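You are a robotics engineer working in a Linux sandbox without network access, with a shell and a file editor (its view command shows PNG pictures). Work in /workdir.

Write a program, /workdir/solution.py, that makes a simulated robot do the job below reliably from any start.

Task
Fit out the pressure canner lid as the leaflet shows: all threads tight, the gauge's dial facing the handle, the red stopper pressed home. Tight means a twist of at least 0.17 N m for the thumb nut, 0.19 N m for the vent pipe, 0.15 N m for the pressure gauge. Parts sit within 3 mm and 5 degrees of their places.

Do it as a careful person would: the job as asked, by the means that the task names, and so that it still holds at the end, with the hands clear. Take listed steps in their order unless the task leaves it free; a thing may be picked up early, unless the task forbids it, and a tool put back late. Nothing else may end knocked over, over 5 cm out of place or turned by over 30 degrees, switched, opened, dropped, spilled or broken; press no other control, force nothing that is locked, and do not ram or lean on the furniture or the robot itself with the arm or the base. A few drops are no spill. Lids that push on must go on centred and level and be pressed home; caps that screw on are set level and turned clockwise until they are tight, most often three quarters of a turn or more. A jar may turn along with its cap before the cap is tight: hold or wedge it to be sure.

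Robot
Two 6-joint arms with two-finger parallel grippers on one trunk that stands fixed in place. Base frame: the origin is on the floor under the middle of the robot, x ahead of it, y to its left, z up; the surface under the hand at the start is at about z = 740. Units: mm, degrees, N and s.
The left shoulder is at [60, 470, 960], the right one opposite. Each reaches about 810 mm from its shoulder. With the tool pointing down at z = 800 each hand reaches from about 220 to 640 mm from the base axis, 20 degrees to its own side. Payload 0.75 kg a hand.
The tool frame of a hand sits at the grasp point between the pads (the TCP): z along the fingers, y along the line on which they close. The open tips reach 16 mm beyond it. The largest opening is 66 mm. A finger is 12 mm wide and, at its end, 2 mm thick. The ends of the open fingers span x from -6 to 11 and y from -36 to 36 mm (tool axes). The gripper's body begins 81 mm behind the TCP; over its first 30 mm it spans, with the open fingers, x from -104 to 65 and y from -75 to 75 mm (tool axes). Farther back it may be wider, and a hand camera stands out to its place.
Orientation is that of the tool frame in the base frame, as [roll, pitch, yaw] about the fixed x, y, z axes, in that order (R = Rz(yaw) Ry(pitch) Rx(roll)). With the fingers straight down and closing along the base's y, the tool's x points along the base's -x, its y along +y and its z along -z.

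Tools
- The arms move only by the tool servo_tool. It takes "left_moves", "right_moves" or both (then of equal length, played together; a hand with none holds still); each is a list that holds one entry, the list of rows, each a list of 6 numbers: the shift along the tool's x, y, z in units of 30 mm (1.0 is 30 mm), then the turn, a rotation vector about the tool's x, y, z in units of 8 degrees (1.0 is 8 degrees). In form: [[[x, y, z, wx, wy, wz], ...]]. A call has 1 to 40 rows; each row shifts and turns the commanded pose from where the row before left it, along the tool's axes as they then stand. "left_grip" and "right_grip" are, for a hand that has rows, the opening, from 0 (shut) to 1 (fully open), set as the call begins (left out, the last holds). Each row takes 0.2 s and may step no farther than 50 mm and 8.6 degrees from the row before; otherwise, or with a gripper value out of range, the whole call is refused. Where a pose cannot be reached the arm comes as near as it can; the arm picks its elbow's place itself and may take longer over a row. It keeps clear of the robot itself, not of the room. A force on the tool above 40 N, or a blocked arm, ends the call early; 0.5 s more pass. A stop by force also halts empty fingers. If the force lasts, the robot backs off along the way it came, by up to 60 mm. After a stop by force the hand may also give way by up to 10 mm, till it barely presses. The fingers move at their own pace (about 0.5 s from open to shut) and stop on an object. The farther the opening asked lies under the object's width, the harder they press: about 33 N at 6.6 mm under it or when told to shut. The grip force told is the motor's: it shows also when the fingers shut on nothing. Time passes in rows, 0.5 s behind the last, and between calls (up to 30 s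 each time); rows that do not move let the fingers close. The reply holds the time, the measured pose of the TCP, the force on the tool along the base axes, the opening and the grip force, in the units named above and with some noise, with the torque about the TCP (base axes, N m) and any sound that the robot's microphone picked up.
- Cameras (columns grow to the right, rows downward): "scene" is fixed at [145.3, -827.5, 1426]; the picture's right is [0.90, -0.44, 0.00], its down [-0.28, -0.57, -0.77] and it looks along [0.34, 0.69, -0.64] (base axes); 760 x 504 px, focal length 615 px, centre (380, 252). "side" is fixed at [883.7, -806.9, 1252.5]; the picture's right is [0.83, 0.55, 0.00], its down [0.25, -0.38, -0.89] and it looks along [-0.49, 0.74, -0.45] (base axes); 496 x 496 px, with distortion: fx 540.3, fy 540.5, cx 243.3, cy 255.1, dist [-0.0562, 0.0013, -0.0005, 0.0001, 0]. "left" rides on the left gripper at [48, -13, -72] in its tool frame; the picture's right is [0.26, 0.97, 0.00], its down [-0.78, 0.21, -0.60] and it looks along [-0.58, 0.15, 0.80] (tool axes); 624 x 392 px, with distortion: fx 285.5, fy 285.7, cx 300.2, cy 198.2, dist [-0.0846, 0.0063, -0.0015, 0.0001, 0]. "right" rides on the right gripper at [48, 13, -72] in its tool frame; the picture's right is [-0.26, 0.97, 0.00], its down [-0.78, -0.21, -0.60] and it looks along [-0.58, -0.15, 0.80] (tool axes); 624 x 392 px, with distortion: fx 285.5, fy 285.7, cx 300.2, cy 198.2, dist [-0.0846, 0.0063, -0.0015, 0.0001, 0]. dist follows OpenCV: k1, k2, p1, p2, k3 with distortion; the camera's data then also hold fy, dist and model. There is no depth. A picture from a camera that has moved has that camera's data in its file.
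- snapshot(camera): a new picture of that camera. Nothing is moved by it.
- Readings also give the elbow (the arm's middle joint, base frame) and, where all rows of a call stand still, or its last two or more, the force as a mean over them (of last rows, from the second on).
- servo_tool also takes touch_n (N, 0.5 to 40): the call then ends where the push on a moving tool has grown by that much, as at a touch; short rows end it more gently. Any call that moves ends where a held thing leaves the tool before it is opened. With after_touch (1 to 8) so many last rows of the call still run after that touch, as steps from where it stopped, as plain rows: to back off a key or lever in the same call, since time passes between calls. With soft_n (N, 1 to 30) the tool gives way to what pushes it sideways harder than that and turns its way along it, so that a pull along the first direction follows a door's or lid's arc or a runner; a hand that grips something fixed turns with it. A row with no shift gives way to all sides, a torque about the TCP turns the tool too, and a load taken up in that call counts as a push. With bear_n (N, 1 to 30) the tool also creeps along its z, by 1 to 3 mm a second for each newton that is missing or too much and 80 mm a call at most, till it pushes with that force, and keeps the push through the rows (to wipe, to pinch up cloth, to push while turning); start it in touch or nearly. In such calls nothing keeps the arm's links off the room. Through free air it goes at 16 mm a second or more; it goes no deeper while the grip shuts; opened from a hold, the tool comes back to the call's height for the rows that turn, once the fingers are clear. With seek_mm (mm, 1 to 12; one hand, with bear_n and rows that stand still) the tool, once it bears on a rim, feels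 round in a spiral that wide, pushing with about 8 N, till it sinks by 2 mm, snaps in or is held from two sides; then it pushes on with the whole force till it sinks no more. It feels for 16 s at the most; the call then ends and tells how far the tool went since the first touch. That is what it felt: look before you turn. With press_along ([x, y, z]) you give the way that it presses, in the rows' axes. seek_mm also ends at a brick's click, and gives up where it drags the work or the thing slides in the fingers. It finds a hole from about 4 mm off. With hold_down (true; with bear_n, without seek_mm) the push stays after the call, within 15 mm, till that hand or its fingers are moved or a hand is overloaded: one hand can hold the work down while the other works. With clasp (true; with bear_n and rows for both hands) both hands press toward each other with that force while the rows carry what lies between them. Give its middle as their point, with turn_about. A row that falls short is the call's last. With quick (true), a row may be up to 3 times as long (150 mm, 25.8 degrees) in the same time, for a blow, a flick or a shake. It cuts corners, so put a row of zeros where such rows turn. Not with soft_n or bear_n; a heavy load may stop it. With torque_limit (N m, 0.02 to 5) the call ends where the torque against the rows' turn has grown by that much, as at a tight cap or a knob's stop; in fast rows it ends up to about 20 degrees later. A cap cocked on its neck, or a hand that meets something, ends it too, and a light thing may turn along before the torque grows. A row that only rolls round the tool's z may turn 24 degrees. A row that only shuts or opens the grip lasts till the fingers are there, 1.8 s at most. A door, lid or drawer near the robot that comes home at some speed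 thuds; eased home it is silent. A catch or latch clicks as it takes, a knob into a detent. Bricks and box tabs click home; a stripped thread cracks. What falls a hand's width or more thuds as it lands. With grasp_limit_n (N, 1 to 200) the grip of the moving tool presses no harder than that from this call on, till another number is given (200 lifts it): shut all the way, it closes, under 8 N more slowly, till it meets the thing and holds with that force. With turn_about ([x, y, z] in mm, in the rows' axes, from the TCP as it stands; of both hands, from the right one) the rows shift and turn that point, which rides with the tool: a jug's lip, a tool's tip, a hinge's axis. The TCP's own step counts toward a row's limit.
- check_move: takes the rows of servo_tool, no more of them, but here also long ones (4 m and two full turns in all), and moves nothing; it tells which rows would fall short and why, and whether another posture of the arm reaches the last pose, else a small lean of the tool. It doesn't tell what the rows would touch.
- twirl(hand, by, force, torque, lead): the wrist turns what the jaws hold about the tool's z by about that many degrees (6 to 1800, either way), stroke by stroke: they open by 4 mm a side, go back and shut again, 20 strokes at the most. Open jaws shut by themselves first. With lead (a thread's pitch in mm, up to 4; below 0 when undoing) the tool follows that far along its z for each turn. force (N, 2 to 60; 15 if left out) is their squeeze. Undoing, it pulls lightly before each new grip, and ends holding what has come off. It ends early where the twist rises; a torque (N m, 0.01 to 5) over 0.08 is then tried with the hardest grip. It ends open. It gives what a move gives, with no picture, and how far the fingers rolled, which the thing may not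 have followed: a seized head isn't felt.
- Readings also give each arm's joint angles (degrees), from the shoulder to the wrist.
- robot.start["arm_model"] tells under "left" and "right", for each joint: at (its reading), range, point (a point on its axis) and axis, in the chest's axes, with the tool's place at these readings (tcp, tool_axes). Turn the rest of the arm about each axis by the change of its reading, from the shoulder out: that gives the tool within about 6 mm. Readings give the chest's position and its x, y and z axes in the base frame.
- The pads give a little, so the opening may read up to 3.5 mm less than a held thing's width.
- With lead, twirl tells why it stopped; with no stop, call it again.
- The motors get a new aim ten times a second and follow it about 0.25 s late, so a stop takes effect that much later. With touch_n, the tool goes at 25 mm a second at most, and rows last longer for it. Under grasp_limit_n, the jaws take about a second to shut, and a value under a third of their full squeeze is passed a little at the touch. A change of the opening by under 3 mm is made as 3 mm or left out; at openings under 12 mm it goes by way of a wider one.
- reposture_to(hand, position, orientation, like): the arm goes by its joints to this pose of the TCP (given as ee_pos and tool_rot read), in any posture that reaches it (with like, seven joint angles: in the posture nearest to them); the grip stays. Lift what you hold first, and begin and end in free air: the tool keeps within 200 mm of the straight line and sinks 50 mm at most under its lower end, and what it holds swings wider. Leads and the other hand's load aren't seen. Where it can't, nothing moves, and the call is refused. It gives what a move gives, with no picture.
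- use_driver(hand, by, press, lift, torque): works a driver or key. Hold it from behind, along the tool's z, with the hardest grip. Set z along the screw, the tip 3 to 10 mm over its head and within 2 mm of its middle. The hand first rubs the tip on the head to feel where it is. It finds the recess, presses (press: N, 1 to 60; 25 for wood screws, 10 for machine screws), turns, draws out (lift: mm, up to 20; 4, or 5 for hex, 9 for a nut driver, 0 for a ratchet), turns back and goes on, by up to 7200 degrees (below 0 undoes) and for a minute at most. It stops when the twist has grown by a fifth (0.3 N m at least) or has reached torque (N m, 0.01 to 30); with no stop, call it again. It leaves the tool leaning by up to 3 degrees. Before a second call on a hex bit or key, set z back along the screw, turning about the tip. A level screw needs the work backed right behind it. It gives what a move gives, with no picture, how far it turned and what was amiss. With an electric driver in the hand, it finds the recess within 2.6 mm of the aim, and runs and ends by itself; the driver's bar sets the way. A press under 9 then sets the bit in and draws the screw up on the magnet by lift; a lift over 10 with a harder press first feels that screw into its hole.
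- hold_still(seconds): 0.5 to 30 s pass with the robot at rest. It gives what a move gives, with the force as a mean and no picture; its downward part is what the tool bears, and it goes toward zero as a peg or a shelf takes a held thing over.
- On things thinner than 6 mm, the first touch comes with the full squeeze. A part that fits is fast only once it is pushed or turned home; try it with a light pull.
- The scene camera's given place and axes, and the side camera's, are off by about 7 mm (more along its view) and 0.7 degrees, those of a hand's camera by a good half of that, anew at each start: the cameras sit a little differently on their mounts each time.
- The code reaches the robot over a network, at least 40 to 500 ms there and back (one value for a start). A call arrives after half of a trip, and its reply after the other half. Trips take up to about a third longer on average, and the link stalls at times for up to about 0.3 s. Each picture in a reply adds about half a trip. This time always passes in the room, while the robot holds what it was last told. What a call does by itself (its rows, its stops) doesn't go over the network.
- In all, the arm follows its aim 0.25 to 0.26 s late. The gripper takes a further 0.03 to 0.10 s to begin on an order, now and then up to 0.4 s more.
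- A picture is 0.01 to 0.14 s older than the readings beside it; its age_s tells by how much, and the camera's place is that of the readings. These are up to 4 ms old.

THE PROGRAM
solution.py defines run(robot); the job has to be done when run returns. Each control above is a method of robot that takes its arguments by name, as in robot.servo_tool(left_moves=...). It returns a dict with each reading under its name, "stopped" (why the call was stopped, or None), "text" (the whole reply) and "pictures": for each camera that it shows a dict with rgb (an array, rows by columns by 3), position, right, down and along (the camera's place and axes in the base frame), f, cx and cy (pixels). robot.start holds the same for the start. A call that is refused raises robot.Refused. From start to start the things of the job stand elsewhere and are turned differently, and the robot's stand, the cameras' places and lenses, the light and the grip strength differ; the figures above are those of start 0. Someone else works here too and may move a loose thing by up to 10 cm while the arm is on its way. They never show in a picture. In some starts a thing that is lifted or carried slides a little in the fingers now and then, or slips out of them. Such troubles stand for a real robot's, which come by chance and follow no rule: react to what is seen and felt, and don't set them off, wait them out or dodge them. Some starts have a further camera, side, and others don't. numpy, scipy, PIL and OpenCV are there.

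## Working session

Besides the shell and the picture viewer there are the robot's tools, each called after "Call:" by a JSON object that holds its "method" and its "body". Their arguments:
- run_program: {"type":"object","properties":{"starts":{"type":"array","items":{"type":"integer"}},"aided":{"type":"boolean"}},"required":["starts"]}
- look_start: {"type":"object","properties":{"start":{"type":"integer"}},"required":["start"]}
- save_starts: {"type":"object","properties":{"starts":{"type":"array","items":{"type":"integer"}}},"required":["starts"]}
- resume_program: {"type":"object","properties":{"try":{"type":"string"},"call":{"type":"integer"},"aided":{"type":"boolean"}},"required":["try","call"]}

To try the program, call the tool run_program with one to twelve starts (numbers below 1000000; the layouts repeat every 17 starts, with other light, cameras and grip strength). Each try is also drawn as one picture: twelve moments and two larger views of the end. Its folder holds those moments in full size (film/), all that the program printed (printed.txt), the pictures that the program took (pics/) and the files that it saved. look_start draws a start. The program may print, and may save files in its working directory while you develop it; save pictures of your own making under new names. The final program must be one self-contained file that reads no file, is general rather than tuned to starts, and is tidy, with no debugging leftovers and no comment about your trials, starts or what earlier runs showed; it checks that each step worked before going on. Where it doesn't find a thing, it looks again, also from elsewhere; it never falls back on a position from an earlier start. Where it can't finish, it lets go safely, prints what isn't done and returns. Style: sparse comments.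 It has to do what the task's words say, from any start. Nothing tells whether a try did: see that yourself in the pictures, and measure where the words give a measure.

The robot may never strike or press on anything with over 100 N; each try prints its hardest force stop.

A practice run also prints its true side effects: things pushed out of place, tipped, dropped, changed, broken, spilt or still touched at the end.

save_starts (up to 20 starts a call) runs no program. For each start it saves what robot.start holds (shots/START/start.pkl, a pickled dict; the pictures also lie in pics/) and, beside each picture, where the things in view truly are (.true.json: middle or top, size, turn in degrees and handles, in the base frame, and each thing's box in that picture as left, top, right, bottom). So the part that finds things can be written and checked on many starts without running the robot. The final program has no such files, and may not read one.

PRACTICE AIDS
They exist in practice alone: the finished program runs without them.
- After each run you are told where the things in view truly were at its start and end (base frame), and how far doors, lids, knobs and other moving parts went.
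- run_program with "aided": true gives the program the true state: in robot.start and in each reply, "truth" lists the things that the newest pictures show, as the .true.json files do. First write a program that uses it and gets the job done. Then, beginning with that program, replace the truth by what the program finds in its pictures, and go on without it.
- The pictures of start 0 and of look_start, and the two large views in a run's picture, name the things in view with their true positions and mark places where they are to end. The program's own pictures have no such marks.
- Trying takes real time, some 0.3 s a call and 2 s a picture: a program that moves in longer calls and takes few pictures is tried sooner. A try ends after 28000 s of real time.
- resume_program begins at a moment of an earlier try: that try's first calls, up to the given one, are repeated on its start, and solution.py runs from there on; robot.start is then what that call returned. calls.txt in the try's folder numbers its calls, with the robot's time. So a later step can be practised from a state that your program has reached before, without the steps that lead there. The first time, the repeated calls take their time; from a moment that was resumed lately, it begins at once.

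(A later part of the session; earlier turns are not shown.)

```bash
cd /workdir && cat src/f_finder.py src/g_scene.py
```

```text
# ---------------------------------------------------------------- finding things

# Middle and spread of each tone: logarithms of red over green, blue over green and brightness, against a middle grey.
TONES = {'table': ((-0.125, -0.02, -0.1), (0.045, 0.05, 0.35)), 'board': ((0.11, -0.25, 0), (0.08, 0.1, 0.3)),
         'steel': ((0.015, -0.015, 0.05), (0.04, 0.06, 0.35)), 'dark': ((0.02, -0.04, -1.15), (0.1, 0.11, 0.3)),
         'brass': ((0.23, -1.07, -0.45), (0.14, 0.32, 0.6)), 'blue': ((-0.55, 0.31, -0.25), (0.15, 0.1, 0.5)),
         'red': ((1.2, -0.17, -0.7), (0.3, 0.16, 0.5))}
TONE = {name: k for k, name in enumerate(TONES)}
SLANTS = 8
CORNER, EXTENT, CELL = np.array([150.0, -720.0]), (720, 1440), 3
GRID = np.dstack(np.mgrid[:EXTENT[0]:CELL, :EXTENT[1]:CELL]) + CORNER


def level(z):
    return np.dstack([GRID, np.broadcast_to(z, GRID.shape[:2])])


def log_colour(rgb):
    red, green, blue = np.moveaxis(np.log(rgb.astype(np.float32) + 4), -1, 0)
    return np.stack([red - green, blue - green, (red + green + blue) / 3], -1)


def seen_from_above(view, points):
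    pixels, offset = view.project(points), view.eye - points
    return pixels, view.shows(pixels) & (offset[..., 2] > 0.45 * np.linalg.norm(offset, axis=-1))


def middle_grey(views):
    """How a camera renders the lid's grey, which is the commonest hue beside that of the table."""
    colours = []
    for view in views:
        pixels, seen = seen_from_above(view, level(TABLE_Z)[50:200:3, ::3])
        colours.append(log_colour(sample(view.rgb, pixels))[seen])
    colours = np.vstack(colours)
    counts, reds, blues = np.histogram2d(colours[:, 0], colours[:, 1], 80, [(-0.4, 0.4)] * 2)
    pairs = ndimage.gaussian_filter(counts, 1) * (1 + np.roll(ndimage.gaussian_filter(counts, 3), (12, 2), (0, 1)))
    row, column = np.unravel_index(pairs.argmax(), counts.shape)
    return np.array([reds[row] + 0.005, blues[column] + 0.005, np.median(colours[:, 2])])


def layers(view):
    """Per pixel, from 0 to 255: how likely each tone is, then how clear an edge of each slant is."""
    if view.layers is None:
        colour = log_colour(cv2.GaussianBlur(view.rgb, (0, 0), 0.7)) - view.model.grey
        odds = np.array([np.exp(-0.5 * (((colour - middle) / spread) ** 2).sum(2)) for middle, spread in np.float32([*TONES.values()])])
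        edges = []
        for x, y, _ in np.float32([bearing(180 * k / SLANTS) for k in range(SLANTS)]):
            across, along = view.slope_y * x - view.slope_x * y, view.slope_x * x + view.slope_y * y
            energy = (across ** 2 - 3 * along ** 2).sum(2).clip(0)
            edges.append(cv2.GaussianBlur(energy / (energy + 50), (0, 0), 0.8))
        view.layers = np.uint8(255 * np.concatenate([odds / (odds.sum(0) + 0.01), edges]) * (view.clear > 0))
    return view.layers


def votes(views, z):
    """How much of each tone, and lastly of edges, the views show over each place at these heights."""
    points = level(z)
    total, count = np.zeros((len(TONES) + SLANTS, *GRID.shape[:2]), np.float32), np.zeros(GRID.shape[:2])
    for view in views:
        pixels, seen = seen_from_above(view, points)
        column, row = np.rint(pixels[seen]).astype(int).T
        total[:, seen] += layers(view)[:, row, column]
        count += seen
    return np.concatenate([total[:len(TONES)], total[None, len(TONES):].sum(1)]) / (255 * np.maximum(count, 2))


def disc(radius):
    span = np.arange(-int(radius) - 1, int(radius) + 2)
    return np.float32(np.hypot(span[:, None], span) <= radius)


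def oblong(length, width, turn, span):
    ticks = steps(span, CELL)
    along, across = np.moveaxis(np.dstack(np.meshgrid(ticks, ticks, indexing='ij')) @ rot(turn * EZ)[:2, :2], -1, 0)
    return np.float32((np.abs(along) < length / 2) & (np.abs(across) < width / 2))


def stand_out(image, inner, outer, rest):
    """The mean of an image over one mask, plus that of another image over the rim that a wider mask adds."""
    rim = outer - np.pad(inner, (len(outer) - len(inner)) // 2)
    return cv2.filter2D(np.float32(image), -1, inner / inner.sum()) + cv2.filter2D(np.float32(rest), -1, rim / rim.sum())


def match(shape, place, view, shifts=np.zeros((1, 3))):
    """How well a view shows the shape's edges and tones, for each shift of its pose."""
    eye = apply(inverse(place), view.eye)
    points, tangents, outward, owner = outline(shape, eye)
    some = np.flatnonzero(view.shows(view.project(apply(place, points))))
    if len(some) < 8:
        return np.zeros(len(shifts))
    trust = min(1, len(some) / min(60, 0.8 * len(points)))
    some = some[np.linspace(0, len(some) - 1, min(len(some), 70)).astype(int)]
    pixels, along, out = (view.project(apply(place, points[some] + 0.1 * step)) for step in (0, tangents[some], outward[some]))
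    along = unit(along - pixels)
    normals = along[:, ::-1] * [1, -1]
    normals *= np.sign((normals * (out - pixels)).sum(1, keepdims=True))
    slant = np.rint(np.arctan2(along[:, 1], along[:, 0]) * SLANTS / np.pi).astype(int) % SLANTS
    tone = np.array([TONE.get(solid.tone, -1) for solid in shape])[owner[some]]
    beyond = 2 * (points + outward)[some] - eye
    rim = np.flatnonzero((tone >= 0) & outward[some].any(1) & ~np.any([solid.hides(eye, beyond) for solid in shape], 0))
    layer = np.r_[len(TONES) + slant, tone[rim], tone[rim]]
    weight = np.r_[np.full(len(some), 1 / len(some)), np.repeat([0.5, -0.5], len(rim)) / max(len(rim), 8)]
    at = np.vstack([pixels, (pixels - 2 * normals)[rim], (pixels + 2.5 * normals)[rim]])
    points = apply(place, points[np.r_[some, some[rim], some[rim]]])
    slopes = np.float32([(view.project(points + step) - view.project(points - step)) / 2 for step in np.eye(3)])
    column, row = (np.rint(np.float32(shifts) @ slopes[..., k] + np.float32(at[:, k])).astype(np.int32).clip(0, size - 1)
                   for k, size in enumerate(view.shape[::-1]))
    cells = (np.int32(layer) * view.shape[0] + row) * view.shape[1] + column
    return layers(view).take(cells) @ np.float32(trust * weight / 255)


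def steps(reach, step):
    return np.arange(-(reach // step), reach // step + 1) * step


def lattice(*axes):
    return np.stack(np.meshgrid(*axes, indexing='ij'), -1).reshape(-1, len(axes))


def grain(views, point):
    """The step of a search that the nearest view calls for."""
    return np.clip(min(norm(view.eye - point) for view in views) / 110, 1, 2)


def best_views(views, point, count=5):
    around = point + 14 * np.array([0 * EX, EX, -EX, EY, -EY])
    views = [v for v in views if v.eye[2] > point[2] + 30 and v.shows(v.project(around)).mean() > 0.7]
    return sorted(views, key=lambda v: norm(v.eye - point) ** 2 / (v.eye[2] - point[2]))[:count]


def search(shape, places, views, reach, rise, tipping=0.3, tries=3):
    """The pose near one of the places that fits the views best, and its score (about 1 for a clear find)."""
    if not views:
        return places[0], 0.0
    step = grain(views, apply(places[0], edge_points(shape[:1]).mean(0)))
    shifts = lattice(steps(reach, step), steps(reach, step), steps(rise, 1.5 * step))
    scores = np.array([sum(match(shape, place, view, shifts) for view in views) for place in places])
    found = []
    for k in np.argsort(-scores.max(1))[:tries]:
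        start = shifted(places[k], shifts[scores[k].argmax()])
        place, share, _ = fit(shape, start, views, (4, 4, 4, tipping, tipping, 10), REACHES[2 * (tipping < 1):])
        found.append((place, share / 2 + np.mean([match(shape, place, view) for view in views])))
    return max(found, key=lambda f: f[1])


def lightness(view, place, points):
    return log_colour(sample(view.rgb, view.project(apply(place, points))))[:, 2]


def faces(view, place, point, normal):
    """How squarely a view sees a face."""
    point = apply(place, point)
    return max(0.0, unit(view.eye - point) @ place[:3, :3] @ normal - 0.3) * view.shows(view.project(point))


def printed(view, place, side):
    """From -1 to 1: whether a view shows fine dark print on a flat side of the gauge."""
    points = lattice([11.3 * side], steps(16, 1), steps(16, 1)) + DIAL
    shade = lightness(view, place, points).reshape(33, 33)
    seen = view.shows(view.project(apply(place, points)))
    ink = (ndimage.median_filter(shade, 7) - shade).ravel()
    return np.clip(ink[seen].mean() / 0.012 - 1, -1, 1) if seen.mean() > 0.5 else 0.0


def right_way_round(kind, place, views):
    """Settles what the outline leaves open: the end of a nut that has the hole, the side of a gauge that has the dial."""
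    ring = np.array([bearing(angle) for angle in range(0, 360, 20)])
    if kind is NUT:
        other = place @ kind.flip
        doubt = [sum(faces(v, p, 0 * EZ, -EZ) * (lightness(v, p, 1.8 * ring).mean() - np.median(lightness(v, p, 7 * ring)) + 0.35)
                     for v in views) for p in (place, other)]
        return other if doubt[1] < doubt[0] else place
    if kind is GAUGE:
        doubt = sum(side * faces(v, place, DIAL, side * EX) * printed(v, place, side) for v in views for side in (1, -1))
        return place @ spun(180.0 * (doubt > 0))
    if kind in (WASHER, RING) and tilt(place) > 90:
        return place @ kind.flip
    return place


def search_part(kind, point, ground, views, anyhow=False):
    """Tries a part in its attitudes on the ground, with its mark near a point. Leaning has to fit clearly better."""
    def places(attitudes):
        return [pose(np.r_[point - (r @ kind.mark)[:2], ground - (kind.points @ r[2]).min()], r) for r in attitudes]

    views, reach = best_views(views, np.r_[point, ground + 12]), 8 if kind.patch > 7 else 6
    place, score = max((search(kind.shape, places(kind.attitudes([rest])), views, reach, 9, 0.1) for rest in kind.rests),
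                       key=lambda f: f[1])
    if kind is HANDLE:
        place, score = search(kind.shape, [place @ pose(y * EY) for y in steps(42, 14)], views, reach, 3, 0.1)
    other, rival = search(kind.shape, [place] + places(kind.attitudes(kind.leans)), views, reach, 9, 10, 4)
    if anyhow and max(score, rival) < kind.sure:
        attitudes = kind.attitudes(range(18, 180, 18), (0,) if kind.round else range(0, 180, 20), 2.5)
        other, rival = search(kind.shape, [other] + [shifted(p, 6 * EZ) for p in places(attitudes)], views[:3], reach, 12, 10, 12)
    if rival > score + 0.04:
        place, score = other, rival
    return right_way_round(kind, place, views), score


def fit_lid(shape, place, views, point, reach, turn):
    """The lid's pose near an earlier one, most exact at one of its points, and the share of its fittings that were seen."""
    fittings, point, step = shape[len(LID_BODY):], apply(place, point), grain(views, apply(place, point))
    shifts = lattice(steps(reach, step), steps(reach, step), [0])
    places = np.array([turned(place, angle * EZ, point) for angle in steps(turn, 1.5 * step)])
    scores = np.array([sum(2 * match(fittings, p, view, shifts) + match(LID_BODY, p, view, shifts) for view in views) for p in places])
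    found = []
    for start in [place] + [shifted(places[k], shifts[scores[k].argmax()]) for k in np.argsort(-scores.max(1))[:3]]:
        seen, share, _ = fit(shape, start, views, (4, 4, 1.5, 0.3, 0.3, 2.5), (4, 3, 2, 2, 1.5))
        found.append((seen, (share + fit(fittings, seen, views, np.full(6, 0.01), (1.5,))[1]) / 2))
    seen, share = max(found, key=lambda f: f[1])
    return shifted(upright(seen), apply(seen - upright(seen), apply(inverse(place), point))), share


def find_lid(views, ground, shape):
    steel, table = ground[TONE['steel']], ground[TONE['table']] + ground[TONE['board']]
    score = stand_out(steel, disc(125 / CELL), disc(160 / CELL), table)
    centre = np.r_[GRID[np.unravel_index(score.argmax(), score.shape)], TABLE_Z]
    views = best_views(views, centre + LID_TOP * EZ, 8)
    if not views:
        raise Trouble('the lid is not in view')
    centre = fit(LID_BODY, pose(centre), views, (15, 15, 3, 0.3, 0.3, 0.01), (16, 12, 8, 6, 4, 3, 2))[0][:3, 3]
    place, share = fit_lid(shape, pose(centre), views, LID_TOP * EZ, 2, 180)
    note('find lid', share)
    if share < 0.4:
        raise Trouble('the lid is not recognised')
    return fit(shape, place, views, (3, 3, 3, 0.05, 0.05, 2), (3, 2, 2, 1.5))[0]


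def find_boards(views, ground):
    headings, boards = np.arange(-90, 90, 3.0), []
    scores = np.array([stand_out(ground[TONE['board']], oblong(300, 220, turn, 216), oblong(340, 260, turn, 216),
                                 ground[TONE['table']]) for turn in headings])
    while scores.max() > 1.1:
        turn, *cell = np.unravel_index(scores.argmax(), scores.shape)
        centre = np.r_[GRID[tuple(cell)], BOARD_Z]
        scores[:, np.linalg.norm(GRID - centre[:2], axis=2) < 200] = 0
        boards.append(fit(BOARD, pose(centre) @ spun(headings[turn]), best_views(views, centre, 8), (6, 6, 3, 0.4, 0.4, 3))[0])
    return boards


def patches(kind, ground, views, free):
    """Places, the likeliest first, where the views agree on a patch of the kind's tone."""
    scores = []
    for rise in {round((attitude @ kind.mark)[2] - (kind.points @ attitude[2]).min(), -1) for attitude in kind.attitudes(kind.rests)}:
        tones = votes(views, ground + rise + 2)
        image = (tones[TONE[kind.tone]] + 0.5 * tones[-1] * (kind is PIPE)) * free
        if kind is HANDLE:
            scores += [stand_out(image, oblong(138, 20, turn, 99), oblong(170, 50, turn, 99), -image) for turn in range(0, 180, 6)]
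        else:
            scores.append(ndimage.gaussian_filter(image, kind.patch / CELL) - ndimage.gaussian_filter(image, 2 * kind.patch / CELL))
    best = np.max(scores, 0) * free
    peaks = np.argwhere((best == ndimage.maximum_filter(best, 7)) & (best > 0.015))
    return sorted(map(tuple, peaks), key=lambda cell: -best[cell])


# ---------------------------------------------------------------- what lies where

class Part:
    """One part: where it is, the arm that holds it, and its pose in that hand or on the lid."""

    def __init__(self, kind):
        self.kind, self.place, self.on_lid = kind, None, None
        self.arm = self.in_hand = self.hand = None

    @property
    def middle(self):
        return apply(self.place, self.kind.middle)


def raised(heights, shape):
    """A height map of 1 mm cells with these solids on it."""
    heights = heights.copy()
    for solid in shape:
        low, high = (np.clip(c - CORNER, 0, EXTENT).astype(int)
                     for c in (solid.corners[:, :2].min(0), solid.corners[:, :2].max(0) + 2))
        window = np.s_[low[0]:high[0], low[1]:high[1]]
        heights[window] = np.maximum(heights[window], solid.top(*(np.mgrid[window] + CORNER[:, None, None])))
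    return heights


def look_up(image, points):
    cells = np.rint(points[..., :2] - CORNER).astype(int).clip(0, np.array(EXTENT) - 1)
    return image[cells[..., 0], cells[..., 1]]


class Scene:
    """The table, the boards, the lid and the parts."""

    def __init__(self):
        self.parts = [Part(kind) for kind in KINDS for _ in range(kind.count)]
        self.lid = self.table = self.floor = None
        self.ground = np.full(EXTENT, TABLE_Z + 120, np.float32)

    def place_lid(self, place):
        self.lid = place
        for part in self.parts:
            if part.on_lid is not None:
                part.place = place @ part.on_lid

    def lid_shape(self, without=None):
        """The lid with what is on it, in its own frame."""
        return LID + [solid for part in self.parts if part.on_lid is not None and part is not without
                      for solid in moved(part.kind.shape, part.on_lid)]

    def loose_shape(self, without=None):
        return [solid for part in self.parts if part.place is not None and part.on_lid is None and not part.arm
                and part is not without for solid in moved(part.kind.shape, part.place)]

    def heights(self, without=None):
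        if self.lid is None:
            return self.ground
        return raised(self.ground, moved(self.lid_shape(without), self.lid) + self.loose_shape(without))

    def read(self, views):
        """Finds everything that is neither held nor fitted in a set of views."""
        tones = votes(views, BOARD_Z - 2)
        self.place_lid(find_lid(views, tones, self.lid_shape()))
        boards = find_boards(views, tones) if self.table is None else []
        if self.table is None:
            self.map_ground(tones, boards)
        for part in self.parts:
            if part.on_lid is None and not part.arm:
                part.place = None
        for kind in KINDS:
            self.find(kind, views)
        for board in boards:
            self.add_fixtures(board, tones)

    def bare(self):
        """The heights of what a part may lie on."""
        return raised(self.floor, moved(LID_BODY, self.lid))

    def map_ground(self, tones, boards):
        """The bare table, and the heights of what else stands on it: the white leaflet counts as a ramp."""
        level_z = np.mean([self.lid[2, 3]] + [board[2, 3] + TABLE_Z - BOARD_Z for board in boards])
        self.floor = raised(np.full(EXTENT, level_z, np.float32), [s for board in boards for s in moved(BOARD, board)])
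        covered = self.bare()[::CELL, ::CELL] > level_z + 1
        known = ndimage.binary_opening((tones[TONE['table']] > 0.45) | ndimage.binary_dilation(covered, iterations=3), disc(3))
        known = ndimage.binary_propagation(covered, mask=known)
        hull = cv2.fillConvexPoly(np.zeros(known.shape, np.uint8), cv2.convexHull(np.argwhere(known)[:, ::-1].astype(np.int32)), 1)
        strange = ndimage.binary_opening(~known & (np.maximum.accumulate(known, 0) > 0), disc(12))
        white = strange & (ndimage.uniform_filter(tones[TONE['steel']], 9) > 0.4)
        white = ndimage.binary_opening(white, disc(12))
        run = np.cumsum(strange & (np.maximum.accumulate(white, 0) > 0), 0) * CELL
        extra = np.maximum(1.45 * run + 15 * (run > 0), 65 * strange)
        self.ground = self.floor + np.kron(extra, np.ones((CELL, CELL))).astype(np.float32)
        self.table = (hull > 0) & ~strange

    def add_fixtures(self, board, tones):
        washers = np.array([p.place[:3, 3] for p in self.parts if p.kind is WASHER and p.place is not None] + [0 * EZ])
        ways = [board, board @ spun(180.0)]
        racks = [way for way in ways if np.linalg.norm(apply(way, WASHER_STANDS)[:, None] - washers, axis=2).min() < 6]
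        plain = np.kron(tones[TONE['board']], np.ones((CELL, CELL)))
        pegs = min((moved(PEG, way) for way in ways), key=lambda peg: look_up(plain, edge_points(peg)).mean())
        self.ground = raised(self.ground, moved(WASHER_RACK, racks[0]) if racks else pegs)

    def find(self, kind, views, near=None):
        """Looks for the missing parts of a kind, anywhere or only near a point."""
        missing = [part for part in self.parts if part.kind is kind and part.place is None]
        if not missing:
            return
        ground, others = self.bare()[::CELL, ::CELL], moved(self.lid_shape()[len(LID_BODY):], self.lid) + self.loose_shape()
        free = ndimage.binary_dilation(self.table, iterations=12) & (raised(0 * self.ground, others)[::CELL, ::CELL] == 0)
        cells = [cell for cell in patches(kind, ground, views, free) if near is None or norm(GRID[cell] - near[:2]) < 150]
        finds = []
        for rank, cell in enumerate(cells[:14 if kind is PIPE else 6]):
            place, score = search_part(kind, GRID[cell], ground[cell], views, near is not None and rank < 2)
            if score > 0.85 * kind.sure and gap(others, apply(place, [kind.middle, kind.mark])) > 0:
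                finds.append((score, place))
            finds = [f for f in finds if not any(g[0] > f[0] and norm(apply(f[1] - g[1], kind.middle)) < 16 for g in finds)]
            if sum(score > kind.sure for score, _ in finds) >= len(missing):
                break
        for part, (score, place) in zip(missing, sorted(finds, key=lambda f: -f[0])):
            part.place = place
            note('found', kind.name, score, part.middle, tilt(place))
```

```bash
cd /workdir && cat src/h_plan.py src/i_bench.py
```

```text
# ---------------------------------------------------------------- choosing grasps

PAD = 1.5
BODY = [block((-108, 70), (-80, 80), (-115, -76), spacing=14), block((32, 66), (-30, 30), (-80, -57), spacing=10),
        rod(50, -250, -115, sides=8, spacing=30)]
PALM = np.array(list(itertools.product(range(-95, 60, 15), range(-60, 61, 15), [-76])))
PASSING, SET_DOWN, LID_MOVE = 6.0, 5.0, 6.0


@functools.lru_cache(None)
class Hand:
    """The room that a hand takes while it opens from a width."""

    def __init__(self, width):
        self.width, self.opening = width, min(width + 12, FULL_OPENING)
        self.shape = fingers(width, self.opening - width) + BODY
        self.points = np.vstack([edge_points(self.shape), PALM])

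    def gap_to(self, other, tools):
        """The gap to another hand, for each of its poses in this hand's frame."""
        return np.minimum(gap(self.shape, apply(tools, other.points[::2])), gap(other.shape, apply(inverse(tools), self.points[::2])))


class Relief:
    """Tells how much room there is over a height map."""

    def __init__(self, heights):
        self.tight, self.loose = (cv2.dilate(np.float32(heights), np.uint8(disc(r))) for r in (1.5, 5.5))
        self.wide = cv2.dilate(self.loose, np.ones((21, 21), np.uint8))

    def room(self, tools, points, margin='loose'):
        points = apply(tools, points)
        return (points[..., 2] - look_up(getattr(self, margin), points)).min(-1)

    def cost(self, tools, points):
        tight, loose = self.room(tools, points, 'tight'), self.room(tools, points)
        return np.where(tight < -0.7, np.inf, 0.5 * (2 - tight).clip(0) + 0.2 * (1 - loose).clip(0, 10))


class Grasp:
    """A way to hold a part, but for its spin about the part's axis."""

    def __init__(self, hold, rank, lean, depth):
        self.middle, closing, width = hold
        self.hand, self.lean, self.screws = Hand(width), abs(lean), rank == 0 and lean == 0
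        self.tool = pose(self.middle, pointing_down(heading(closing) - 90, lean)) @ pose([-PAD, 0, -depth])
        self.cost = 0.3 * rank + 0.3 * (depth - 10.5)


@functools.lru_cache(None)
def grasps(kind):
    every = [Grasp(hold, rank, lean, depth) for rank, hold in enumerate(kind.holds)
             for lean in range(-180, 180, 15) for depth in (10.5, 13.5)]
    return [g for g in every if gap(Hand(g.hand.width + 2).shape, apply(inverse(g.tool), kind.points)) > -0.3]


def passing_costs(kind, tool, hand):
    """For a hand that holds a part at this tool pose: the cost of each grasp of the other hand, and its pose."""
    quarters = kind.spins[::6] if kind.round else kind.spins
    if kind.round:
        quarters = spun(heading(tool[:3, 1]) - 90) @ quarters
    costs, poses = [], []
    for grasp in grasps(kind):
        tools, cost = quarters @ grasp.tool, np.full(len(quarters), np.inf)
        apart = tools[:, :3, 2] @ tool[:3, 2] < 0.3
        if apart.any():
            room = hand.gap_to(grasp.hand, inverse(tool) @ tools[apart])
            cost[apart] = np.where(room < 1.5, np.inf, PASSING + grasp.cost + 8 / room.clip(1, 12))
        costs.append(cost.min())
        poses.append(tools[cost.argmin()])
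    return np.array(costs), poses


@functools.lru_cache(None)
def passing_table(kind):
    return np.array([passing_costs(kind, grasp.tool, grasp.hand)[0] for grasp in grasps(kind)])


def passed_on(kind, costs, times):
    """The least cost of each grasp of each arm, where the part may be taken anew so many times:
    from the other hand or, a nut, after it has been stood on something."""
    stands = np.array([0 if kind is NUT and grasp.lean <= 45 else np.inf for grasp in grasps(kind)])
    for _ in range(times):
        stood = SET_DOWN + stands + min((own + stands).min() for own in costs.values())
        costs = {arm: np.min([own, stood, (passing_table(kind) + other).min(1)], 0)
                 for (arm, own), other in zip(costs.items(), reversed(costs.values()))}
    return costs


def reach_costs(arm, tools):
    """What speaks against each pose: lean, and the joints' ends, there and a little higher."""
    lean = np.degrees(np.arccos((-tools[..., 2, 2]).clip(-1, 1)))
    cost, some = np.full(lean.shape, np.inf), lean < 58
    if some.any():
        cost[some] = 2 * (arm.model.strain(tools[some]) + arm.model.strain(shifted(tools[some], 40 * EZ))) + (lean[some] / 30) ** 2
    return cost


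def pose_costs(arm, tools, hand, relief):
    """The same, with the things in the way."""
    cost = reach_costs(arm, tools)
    some = np.isfinite(cost)
    if some.any():
        cost[some] += relief.cost(tools[some], hand.points)
    return cost


def level_frame(kind, place):
    """The pose of a part, a round one spun so that its y axis is level."""
    return pose(place[:3, 3], frame_along(place[:3, 2], EZ if tilt(place) % 180 > 3 else EX)) if kind.round else place


def pick_options(arm, part, relief):
    """For each grasp: its least cost, and the tool's pose. The handle may be taken a little askew."""
    place, costs, poses = level_frame(part.kind, part.place), [], []
    banks = np.array([0, 6, -6, 12, -12, 17, -17] if part.kind is HANDLE else [0])
    for grasp in grasps(part.kind):
        askew = pose(grasp.middle, rot(np.outer(banks, EY))) @ pose(-np.array(grasp.middle))
        tools = place @ part.kind.spins[:, None] @ askew @ grasp.tool
        cost = pose_costs(arm, tools, grasp.hand, relief) + grasp.cost + np.abs(banks) / 3
        costs.append(cost.min())
        poses.append(tools.reshape(-1, 4, 4)[cost.argmin()])
    return np.array(costs), poses


def delivery_costs(arms, kind, goals, threaded, relief):
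    """For each grasp of each arm, the cost of bringing a part to the best of its goals."""
    return {arm: np.array([pose_costs(arm, goals @ g.tool, g.hand, relief).min() if g.screws or not threaded else np.inf
                           for g in grasps(kind)]) for arm in arms}


def meeting(part, taker, taken, hands, lid, relief):
    """The pose of a held part at which the other arm can best take it; `taken` is that tool's pose on the part."""
    giver, given = part.arm, inverse(part.in_hand)
    turns = np.array(list(itertools.product((0, -25, 25), (0, -25, 25), range(0, 360, 20))), float)
    ways = (rot(turns[:, :1] * EZ) @ rot(turns[:, 1:2] * EX) @ frame_along(giver.side * EY) @ rot(turns[:, 2:] * EZ)
            @ frame_along(taken[:3, 2] - given[:3, 2]).T)
    spots = np.array([[max(lid[0, 3] + ahead, 380), lid[1, 3] / 2, z] for ahead in (0, -50) for z in (860, 890, 920, 950, 990)])
    places = (pose(spots[:, None], ways) @ pose(-part.kind.middle)).reshape(-1, 4, 4)
    cost = places[:, 2, 3] / 60 + 2 * (places @ taken @ taker.model.mount())[:, 2, 2].clip(-0.3)
    for arm, grip, hand in zip((giver, taker), (given, taken), hands):
        for back in (0, 90):
            tools = places @ grip @ pose(-back * EZ)
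            cost += 2 * arm.model.strain(tools)
            some = np.isfinite(cost)
            cost[some] += np.where(relief.room(tools[some], hand.points[::3]) < 20, np.inf, 0)
    return places[cost.argmin()] if np.isfinite(cost.min()) else None


def viewpoint(arms, point, relief, earlier, far=False):
    """An arm and a tool pose from which to see a point well, and from another side than the earlier views."""
    turns = np.array([pointing_down(facing, lean) for facing in range(0, 360, 20) for lean in (0, 18, 36)])
    spots = np.array([[-8, 0, 60], [-25, 0, 90], [-70, 0, 110], [-130, 0, 150]])[2 * far:]
    tools = (pose(point, turns)[:, None] @ pose(-spots)).reshape(-1, 4, 4)
    costs = []
    for arm in arms:
        sight = (tools @ arm.model.mount())[:, :3, 3] - point
        line = point + unit(sight)[:, None] * np.arange(28, 130, 3)[:, None]
        cost = (2 * arm.model.strain(tools) + np.linalg.norm(sight, axis=1) / 40 + 8 * np.abs(unit(sight)[:, 2] - 0.78)
                + np.abs(arm.chain.solve(tools) - arm.q).max(1) / 150 + 5 * (line[..., 2] < look_up(relief.loose, line)).any(1))
        for view in earlier:
            cost += 12 * (unit(sight) @ unit(view.eye - point) - 0.6).clip(0) + 1.5 * (view.model is not arm.model)
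        costs.append(np.where(relief.room(tools, Hand(FULL_OPENING).points[::2]) < 15, np.inf, cost))
    if not np.isfinite(np.min(costs)):
        raise Trouble('no camera can get a look there')
    which, best = np.unravel_index(np.argmin(costs), np.shape(costs))
    return arms[which], tools[best]


# ---------------------------------------------------------------- getting about, and looking

PARK = (250, 450, 1030, 0, 0, 0)
# x, y, z, facing, lean and bank of the left hand; the right hand's are their mirror images.
SURVEY = [(340, 420, 970, -30, -10, -25), (380, 410, 990, -90, -25, -5), (420, 460, 980, -90, -5, -5),
          (520, 280, 980, -60, -30, 25), (490, 230, 950, -80, -15, 15), (450, 10, 930, -80, 35, -10),
          (260, 0, 970, -100, -15, 0), (380, 0, 1010, 30, -30, -25), (450, 160, 990, 50, -30, -10),
          (430, 330, 1010, 50, -25, -25), (250, 100, 980, -20, -5, -5), (230, 80, 960, 20, 35, -25)]


def mirrored(arm, x, y, z, facing, lean, bank):
    return pose([x, y * arm.side, z], rot(facing * arm.side * EZ) @ rot(bank * arm.side * EX) @ pointing_down(0, lean))


def back(distance):
    return pose(-distance * EZ)


def hide(view, shape, place):
    """Leaves out of a view what a shape covers."""
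    view.clear, view.layers = view.clear & ~paint(view, shape, place, 4), None


class Bench:
    """Both arms in the scene."""

    def __init__(self, robot):
        self.arms, self.scene = [Arm(robot, hand) for hand in HANDS], Scene()

    def other(self, arm):
        return self.arms[arm is self.arms[0]]

    def held(self, arm):
        return next((part for part in self.scene.parts if part.arm is arm), None)

    def relief(self, without=None):
        return Relief(self.scene.heights(without))

    def travel(self, arm, goal, opening=None, together=False):
        """Goes to a pose by the joints, as low as things and the other hand allow."""
        other, part, relief = self.other(arm), self.held(arm), self.relief()
        if not together:
            self.park(other)
        hand, end, ways = Hand(round(min(opening or arm.opening, 54))), arm.model.motor_angles(goal), []
        points = hand.points[::2] if part is None else np.vstack([hand.points[::2], apply(part.in_hand, part.kind.points)])
        for height in (0, 810, 840, 870, 900, 940, 990, 1060):
            corners = [arm.q, arm.lifted(arm.q, height), arm.lifted(end, height), end]
            legs = [(a, b) for a, b in zip(corners, corners[1:]) if np.any(a != b)]
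            tools = np.array([arm.tool] + [arm.model.tool(q) for a, b in legs for q in arm.sweep(b, 15, a)])
            near, far = relief.room(tools, points), relief.room(tools, points, 'wide')
            gone, left = (np.linalg.norm(tools[:, :2, 3] - tools[k, :2, 3], axis=1) for k in (0, -1))
            room = np.where(np.minimum(gone, left) > 30, far - 14, near - np.minimum(np.where(gone < left, near[0], near[-1]) - 3, 10))
            room = np.minimum(room, off_plank(tools) + 3)
            if not other.parked:
                apart = Hand(round(min(other.opening, 54))).gap_to(hand, inverse(other.tool) @ tools)
                room = np.minimum(room, apart - min(apart[0], apart[-1], 40) + 5)
            ways.append((room.min(), legs))
            if room.min() > 0:
                break
        room, legs = max(ways, key=lambda way: way[0])
        note('travel' if room > 0 else 'TIGHT WAY', arm.hand, height, room, goal[:3, 3], end)
        arm.parked = False
        arm.follow([q for a, b in legs for q in arm.sweep(b, 35, a) + [b]], opening, anchor=True)

    def park(self, arm):
        if not arm.parked:
            self.travel(arm, mirrored(arm, *PARK), together=True)
            arm.parked = True

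    def look(self, arm):
        view = arm.look()
        mask_fingers(view, 5)
        return view

    def look_round(self):
        """Views of the whole table from both hands."""
        views = []
        for arm in self.arms:
            for place in SURVEY:
                self.travel(arm, mirrored(arm, *place), None if self.held(arm) else FULL_OPENING)
                views.append(self.look(arm))
                views[-1].reading = np.array(arm.reply[arm.hand + '_ee_pos'])
                if self.held(arm):
                    hide(views[-1], self.held(arm).kind.shape, arm.tool @ self.held(arm).in_hand)
        self.park(self.arms[1])
        return views

    def calibrate(self, views):
        for arm in self.arms:
            own = [view for view in views if view.model is arm.model]
            arm.model.camera_offset = np.mean([view.given[:3, 3] - view.reading for view in own], 0)
        for view in views:
            view.update()
        points, seen = feature_tracks(views, [cv2.erode(view.clear, np.uint8(disc(7))) > 0 for view in views])
        if len(points) < 60:
            raise Trouble('the cameras see too little to be calibrated')
        misses = adjust(views, points, seen)
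        note('calibrated', len(points), np.median(misses), (misses < 1.2).mean())
        if np.median(misses) > 1:
            raise Trouble('the views do not agree')
        for arm in self.arms:
            arm.model.grey = middle_grey([view for view in views if view.model is arm.model])

    def close_looks(self, point, count=2, arms=None):
        views, relief = [], self.relief()
        for _ in range(count):
            arm, tool = viewpoint(arms or [a for a in self.arms if not self.held(a)], point, relief, views)
            self.travel(arm, tool, None if self.held(arm) else FULL_OPENING)
            views.append(self.look(arm))
            if self.held(arm):
                hide(views[-1], self.held(arm).kind.shape, arm.tool @ self.held(arm).in_hand)
        return views

    def locate(self, part):
        """Sees closely how a loose part lies. Where it is not as last seen, looks around there, then everywhere."""
        scene, kind = self.scene, part.kind
        for attempt in range(5):
            if part.place is None:
                scene.read(self.look_round())
                if part.place is None:
                    continue
            last, mark = part.middle, apply(part.place, kind.mark)
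            views = self.close_looks(last)
            known = search(kind.shape, [part.place], views, 4, 3, 5)
            place, score = search_part(kind, mark[:2], look_up(scene.bare(), mark), views, known[1] < kind.sure)
            note('locate', kind.name, known[1], score, apply(known[0] - part.place, kind.middle), tilt(part.place), tilt(known[0]), tilt(place))
            if known[1] > score - 0.03:
                place, score = right_way_round(kind, known[0], views), known[1]
            part.place = place if score > 0.85 * kind.sure else None
            if part.place is not None:
                return views
            if attempt < 3:
                self.look_near(part, last, views)
        raise Trouble('the %s is not to be found' % kind.name)

    def look_near(self, part, point, views=()):
        """Looks for a lost part around a point."""
        views, relief = list(views), self.relief()
        for turn in (0, 90, 180, 270):
            spot = np.r_[point[:2], BOARD_Z] + 45 * bearing(turn)
            arm, tool = viewpoint([a for a in self.arms if not self.held(a)], spot, relief, views[-1:], far=True)
            self.travel(arm, tool, FULL_OPENING)
            views.append(self.look(arm))
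        self.scene.find(part.kind, views, point)

    def sight_lid(self, views, point):
        """Tells whether the lid is found in views, near where it was."""
        scene, shape = self.scene, self.scene.lid_shape()
        place, share = fit_lid(shape, scene.lid, views, point, 7, 5)
        if share < 0.58:
            wide = fit_lid(shape, scene.lid, views, point, 28, 30)[0]
            place, share = max((place, share), fit_lid(shape, wide, views, point, 4, 5), key=lambda f: f[1])
        note('lid', share, apply(place - scene.lid, point), turn_between(place, scene.lid))
        if share > 0.45:
            scene.place_lid(place)
        return share > 0.45

    def find_lid(self, point=LID_TOP * EZ, arms=None):
        views = self.close_looks(apply(self.scene.lid, point), 2, arms)
        if not self.sight_lid(views, point):
            self.scene.read(self.look_round())
        return views

    def check_hold(self, part, view):
        """Sees how a part sits in the fingers, where it may have slid or swung."""
        arm, kind = part.arm, part.kind
        pad, axes = apply(view.tool, [PAD, 0, 11]), view.tool[:3, :3]
        shifts = lattice(steps(8, 1), [0], steps(8, 1) + 2) @ axes.T
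        banks = (0, -6, 6, -12, 12, -17, 17) if kind is HANDLE else (0,)
        starts = [turned(view.tool @ part.in_hand, axes @ [bank, swing, 0], pad)
                  for bank in banks for swing in (0, -7, 7, -15, 15, -25, 25)]
        scores = np.array([match(kind.shape, start, view, shifts) for start in starts])
        starts = starts[:1] + [shifted(starts[k], shifts[scores[k].argmax()]) for k in np.argsort(-scores.max(1))[:2]]
        found = []
        for start in starts:
            place, share, _ = fit(kind.shape, start, [view], (3, 0.6, 3, 2, 5, 1.5), axes=axes)
            found.append((share / 2 + match(kind.shape, place, view)[0] + 0.04 * (start is starts[0]), place))
        score, place = max(found, key=lambda f: f[0])
        note('hold', kind.name, score, apply(inverse(view.tool) @ place, kind.middle), apply(inverse(view.tool) @ place - part.in_hand, kind.middle), rotvec(axes.T @ place[:3, :3] @ part.in_hand[:3, :3].T), arm.opening)
        if score > 0.4:
            part.in_hand = inverse(view.tool) @ place
        part.place = view.tool @ part.in_hand
        keep(view, kind.shape, part.place)
```

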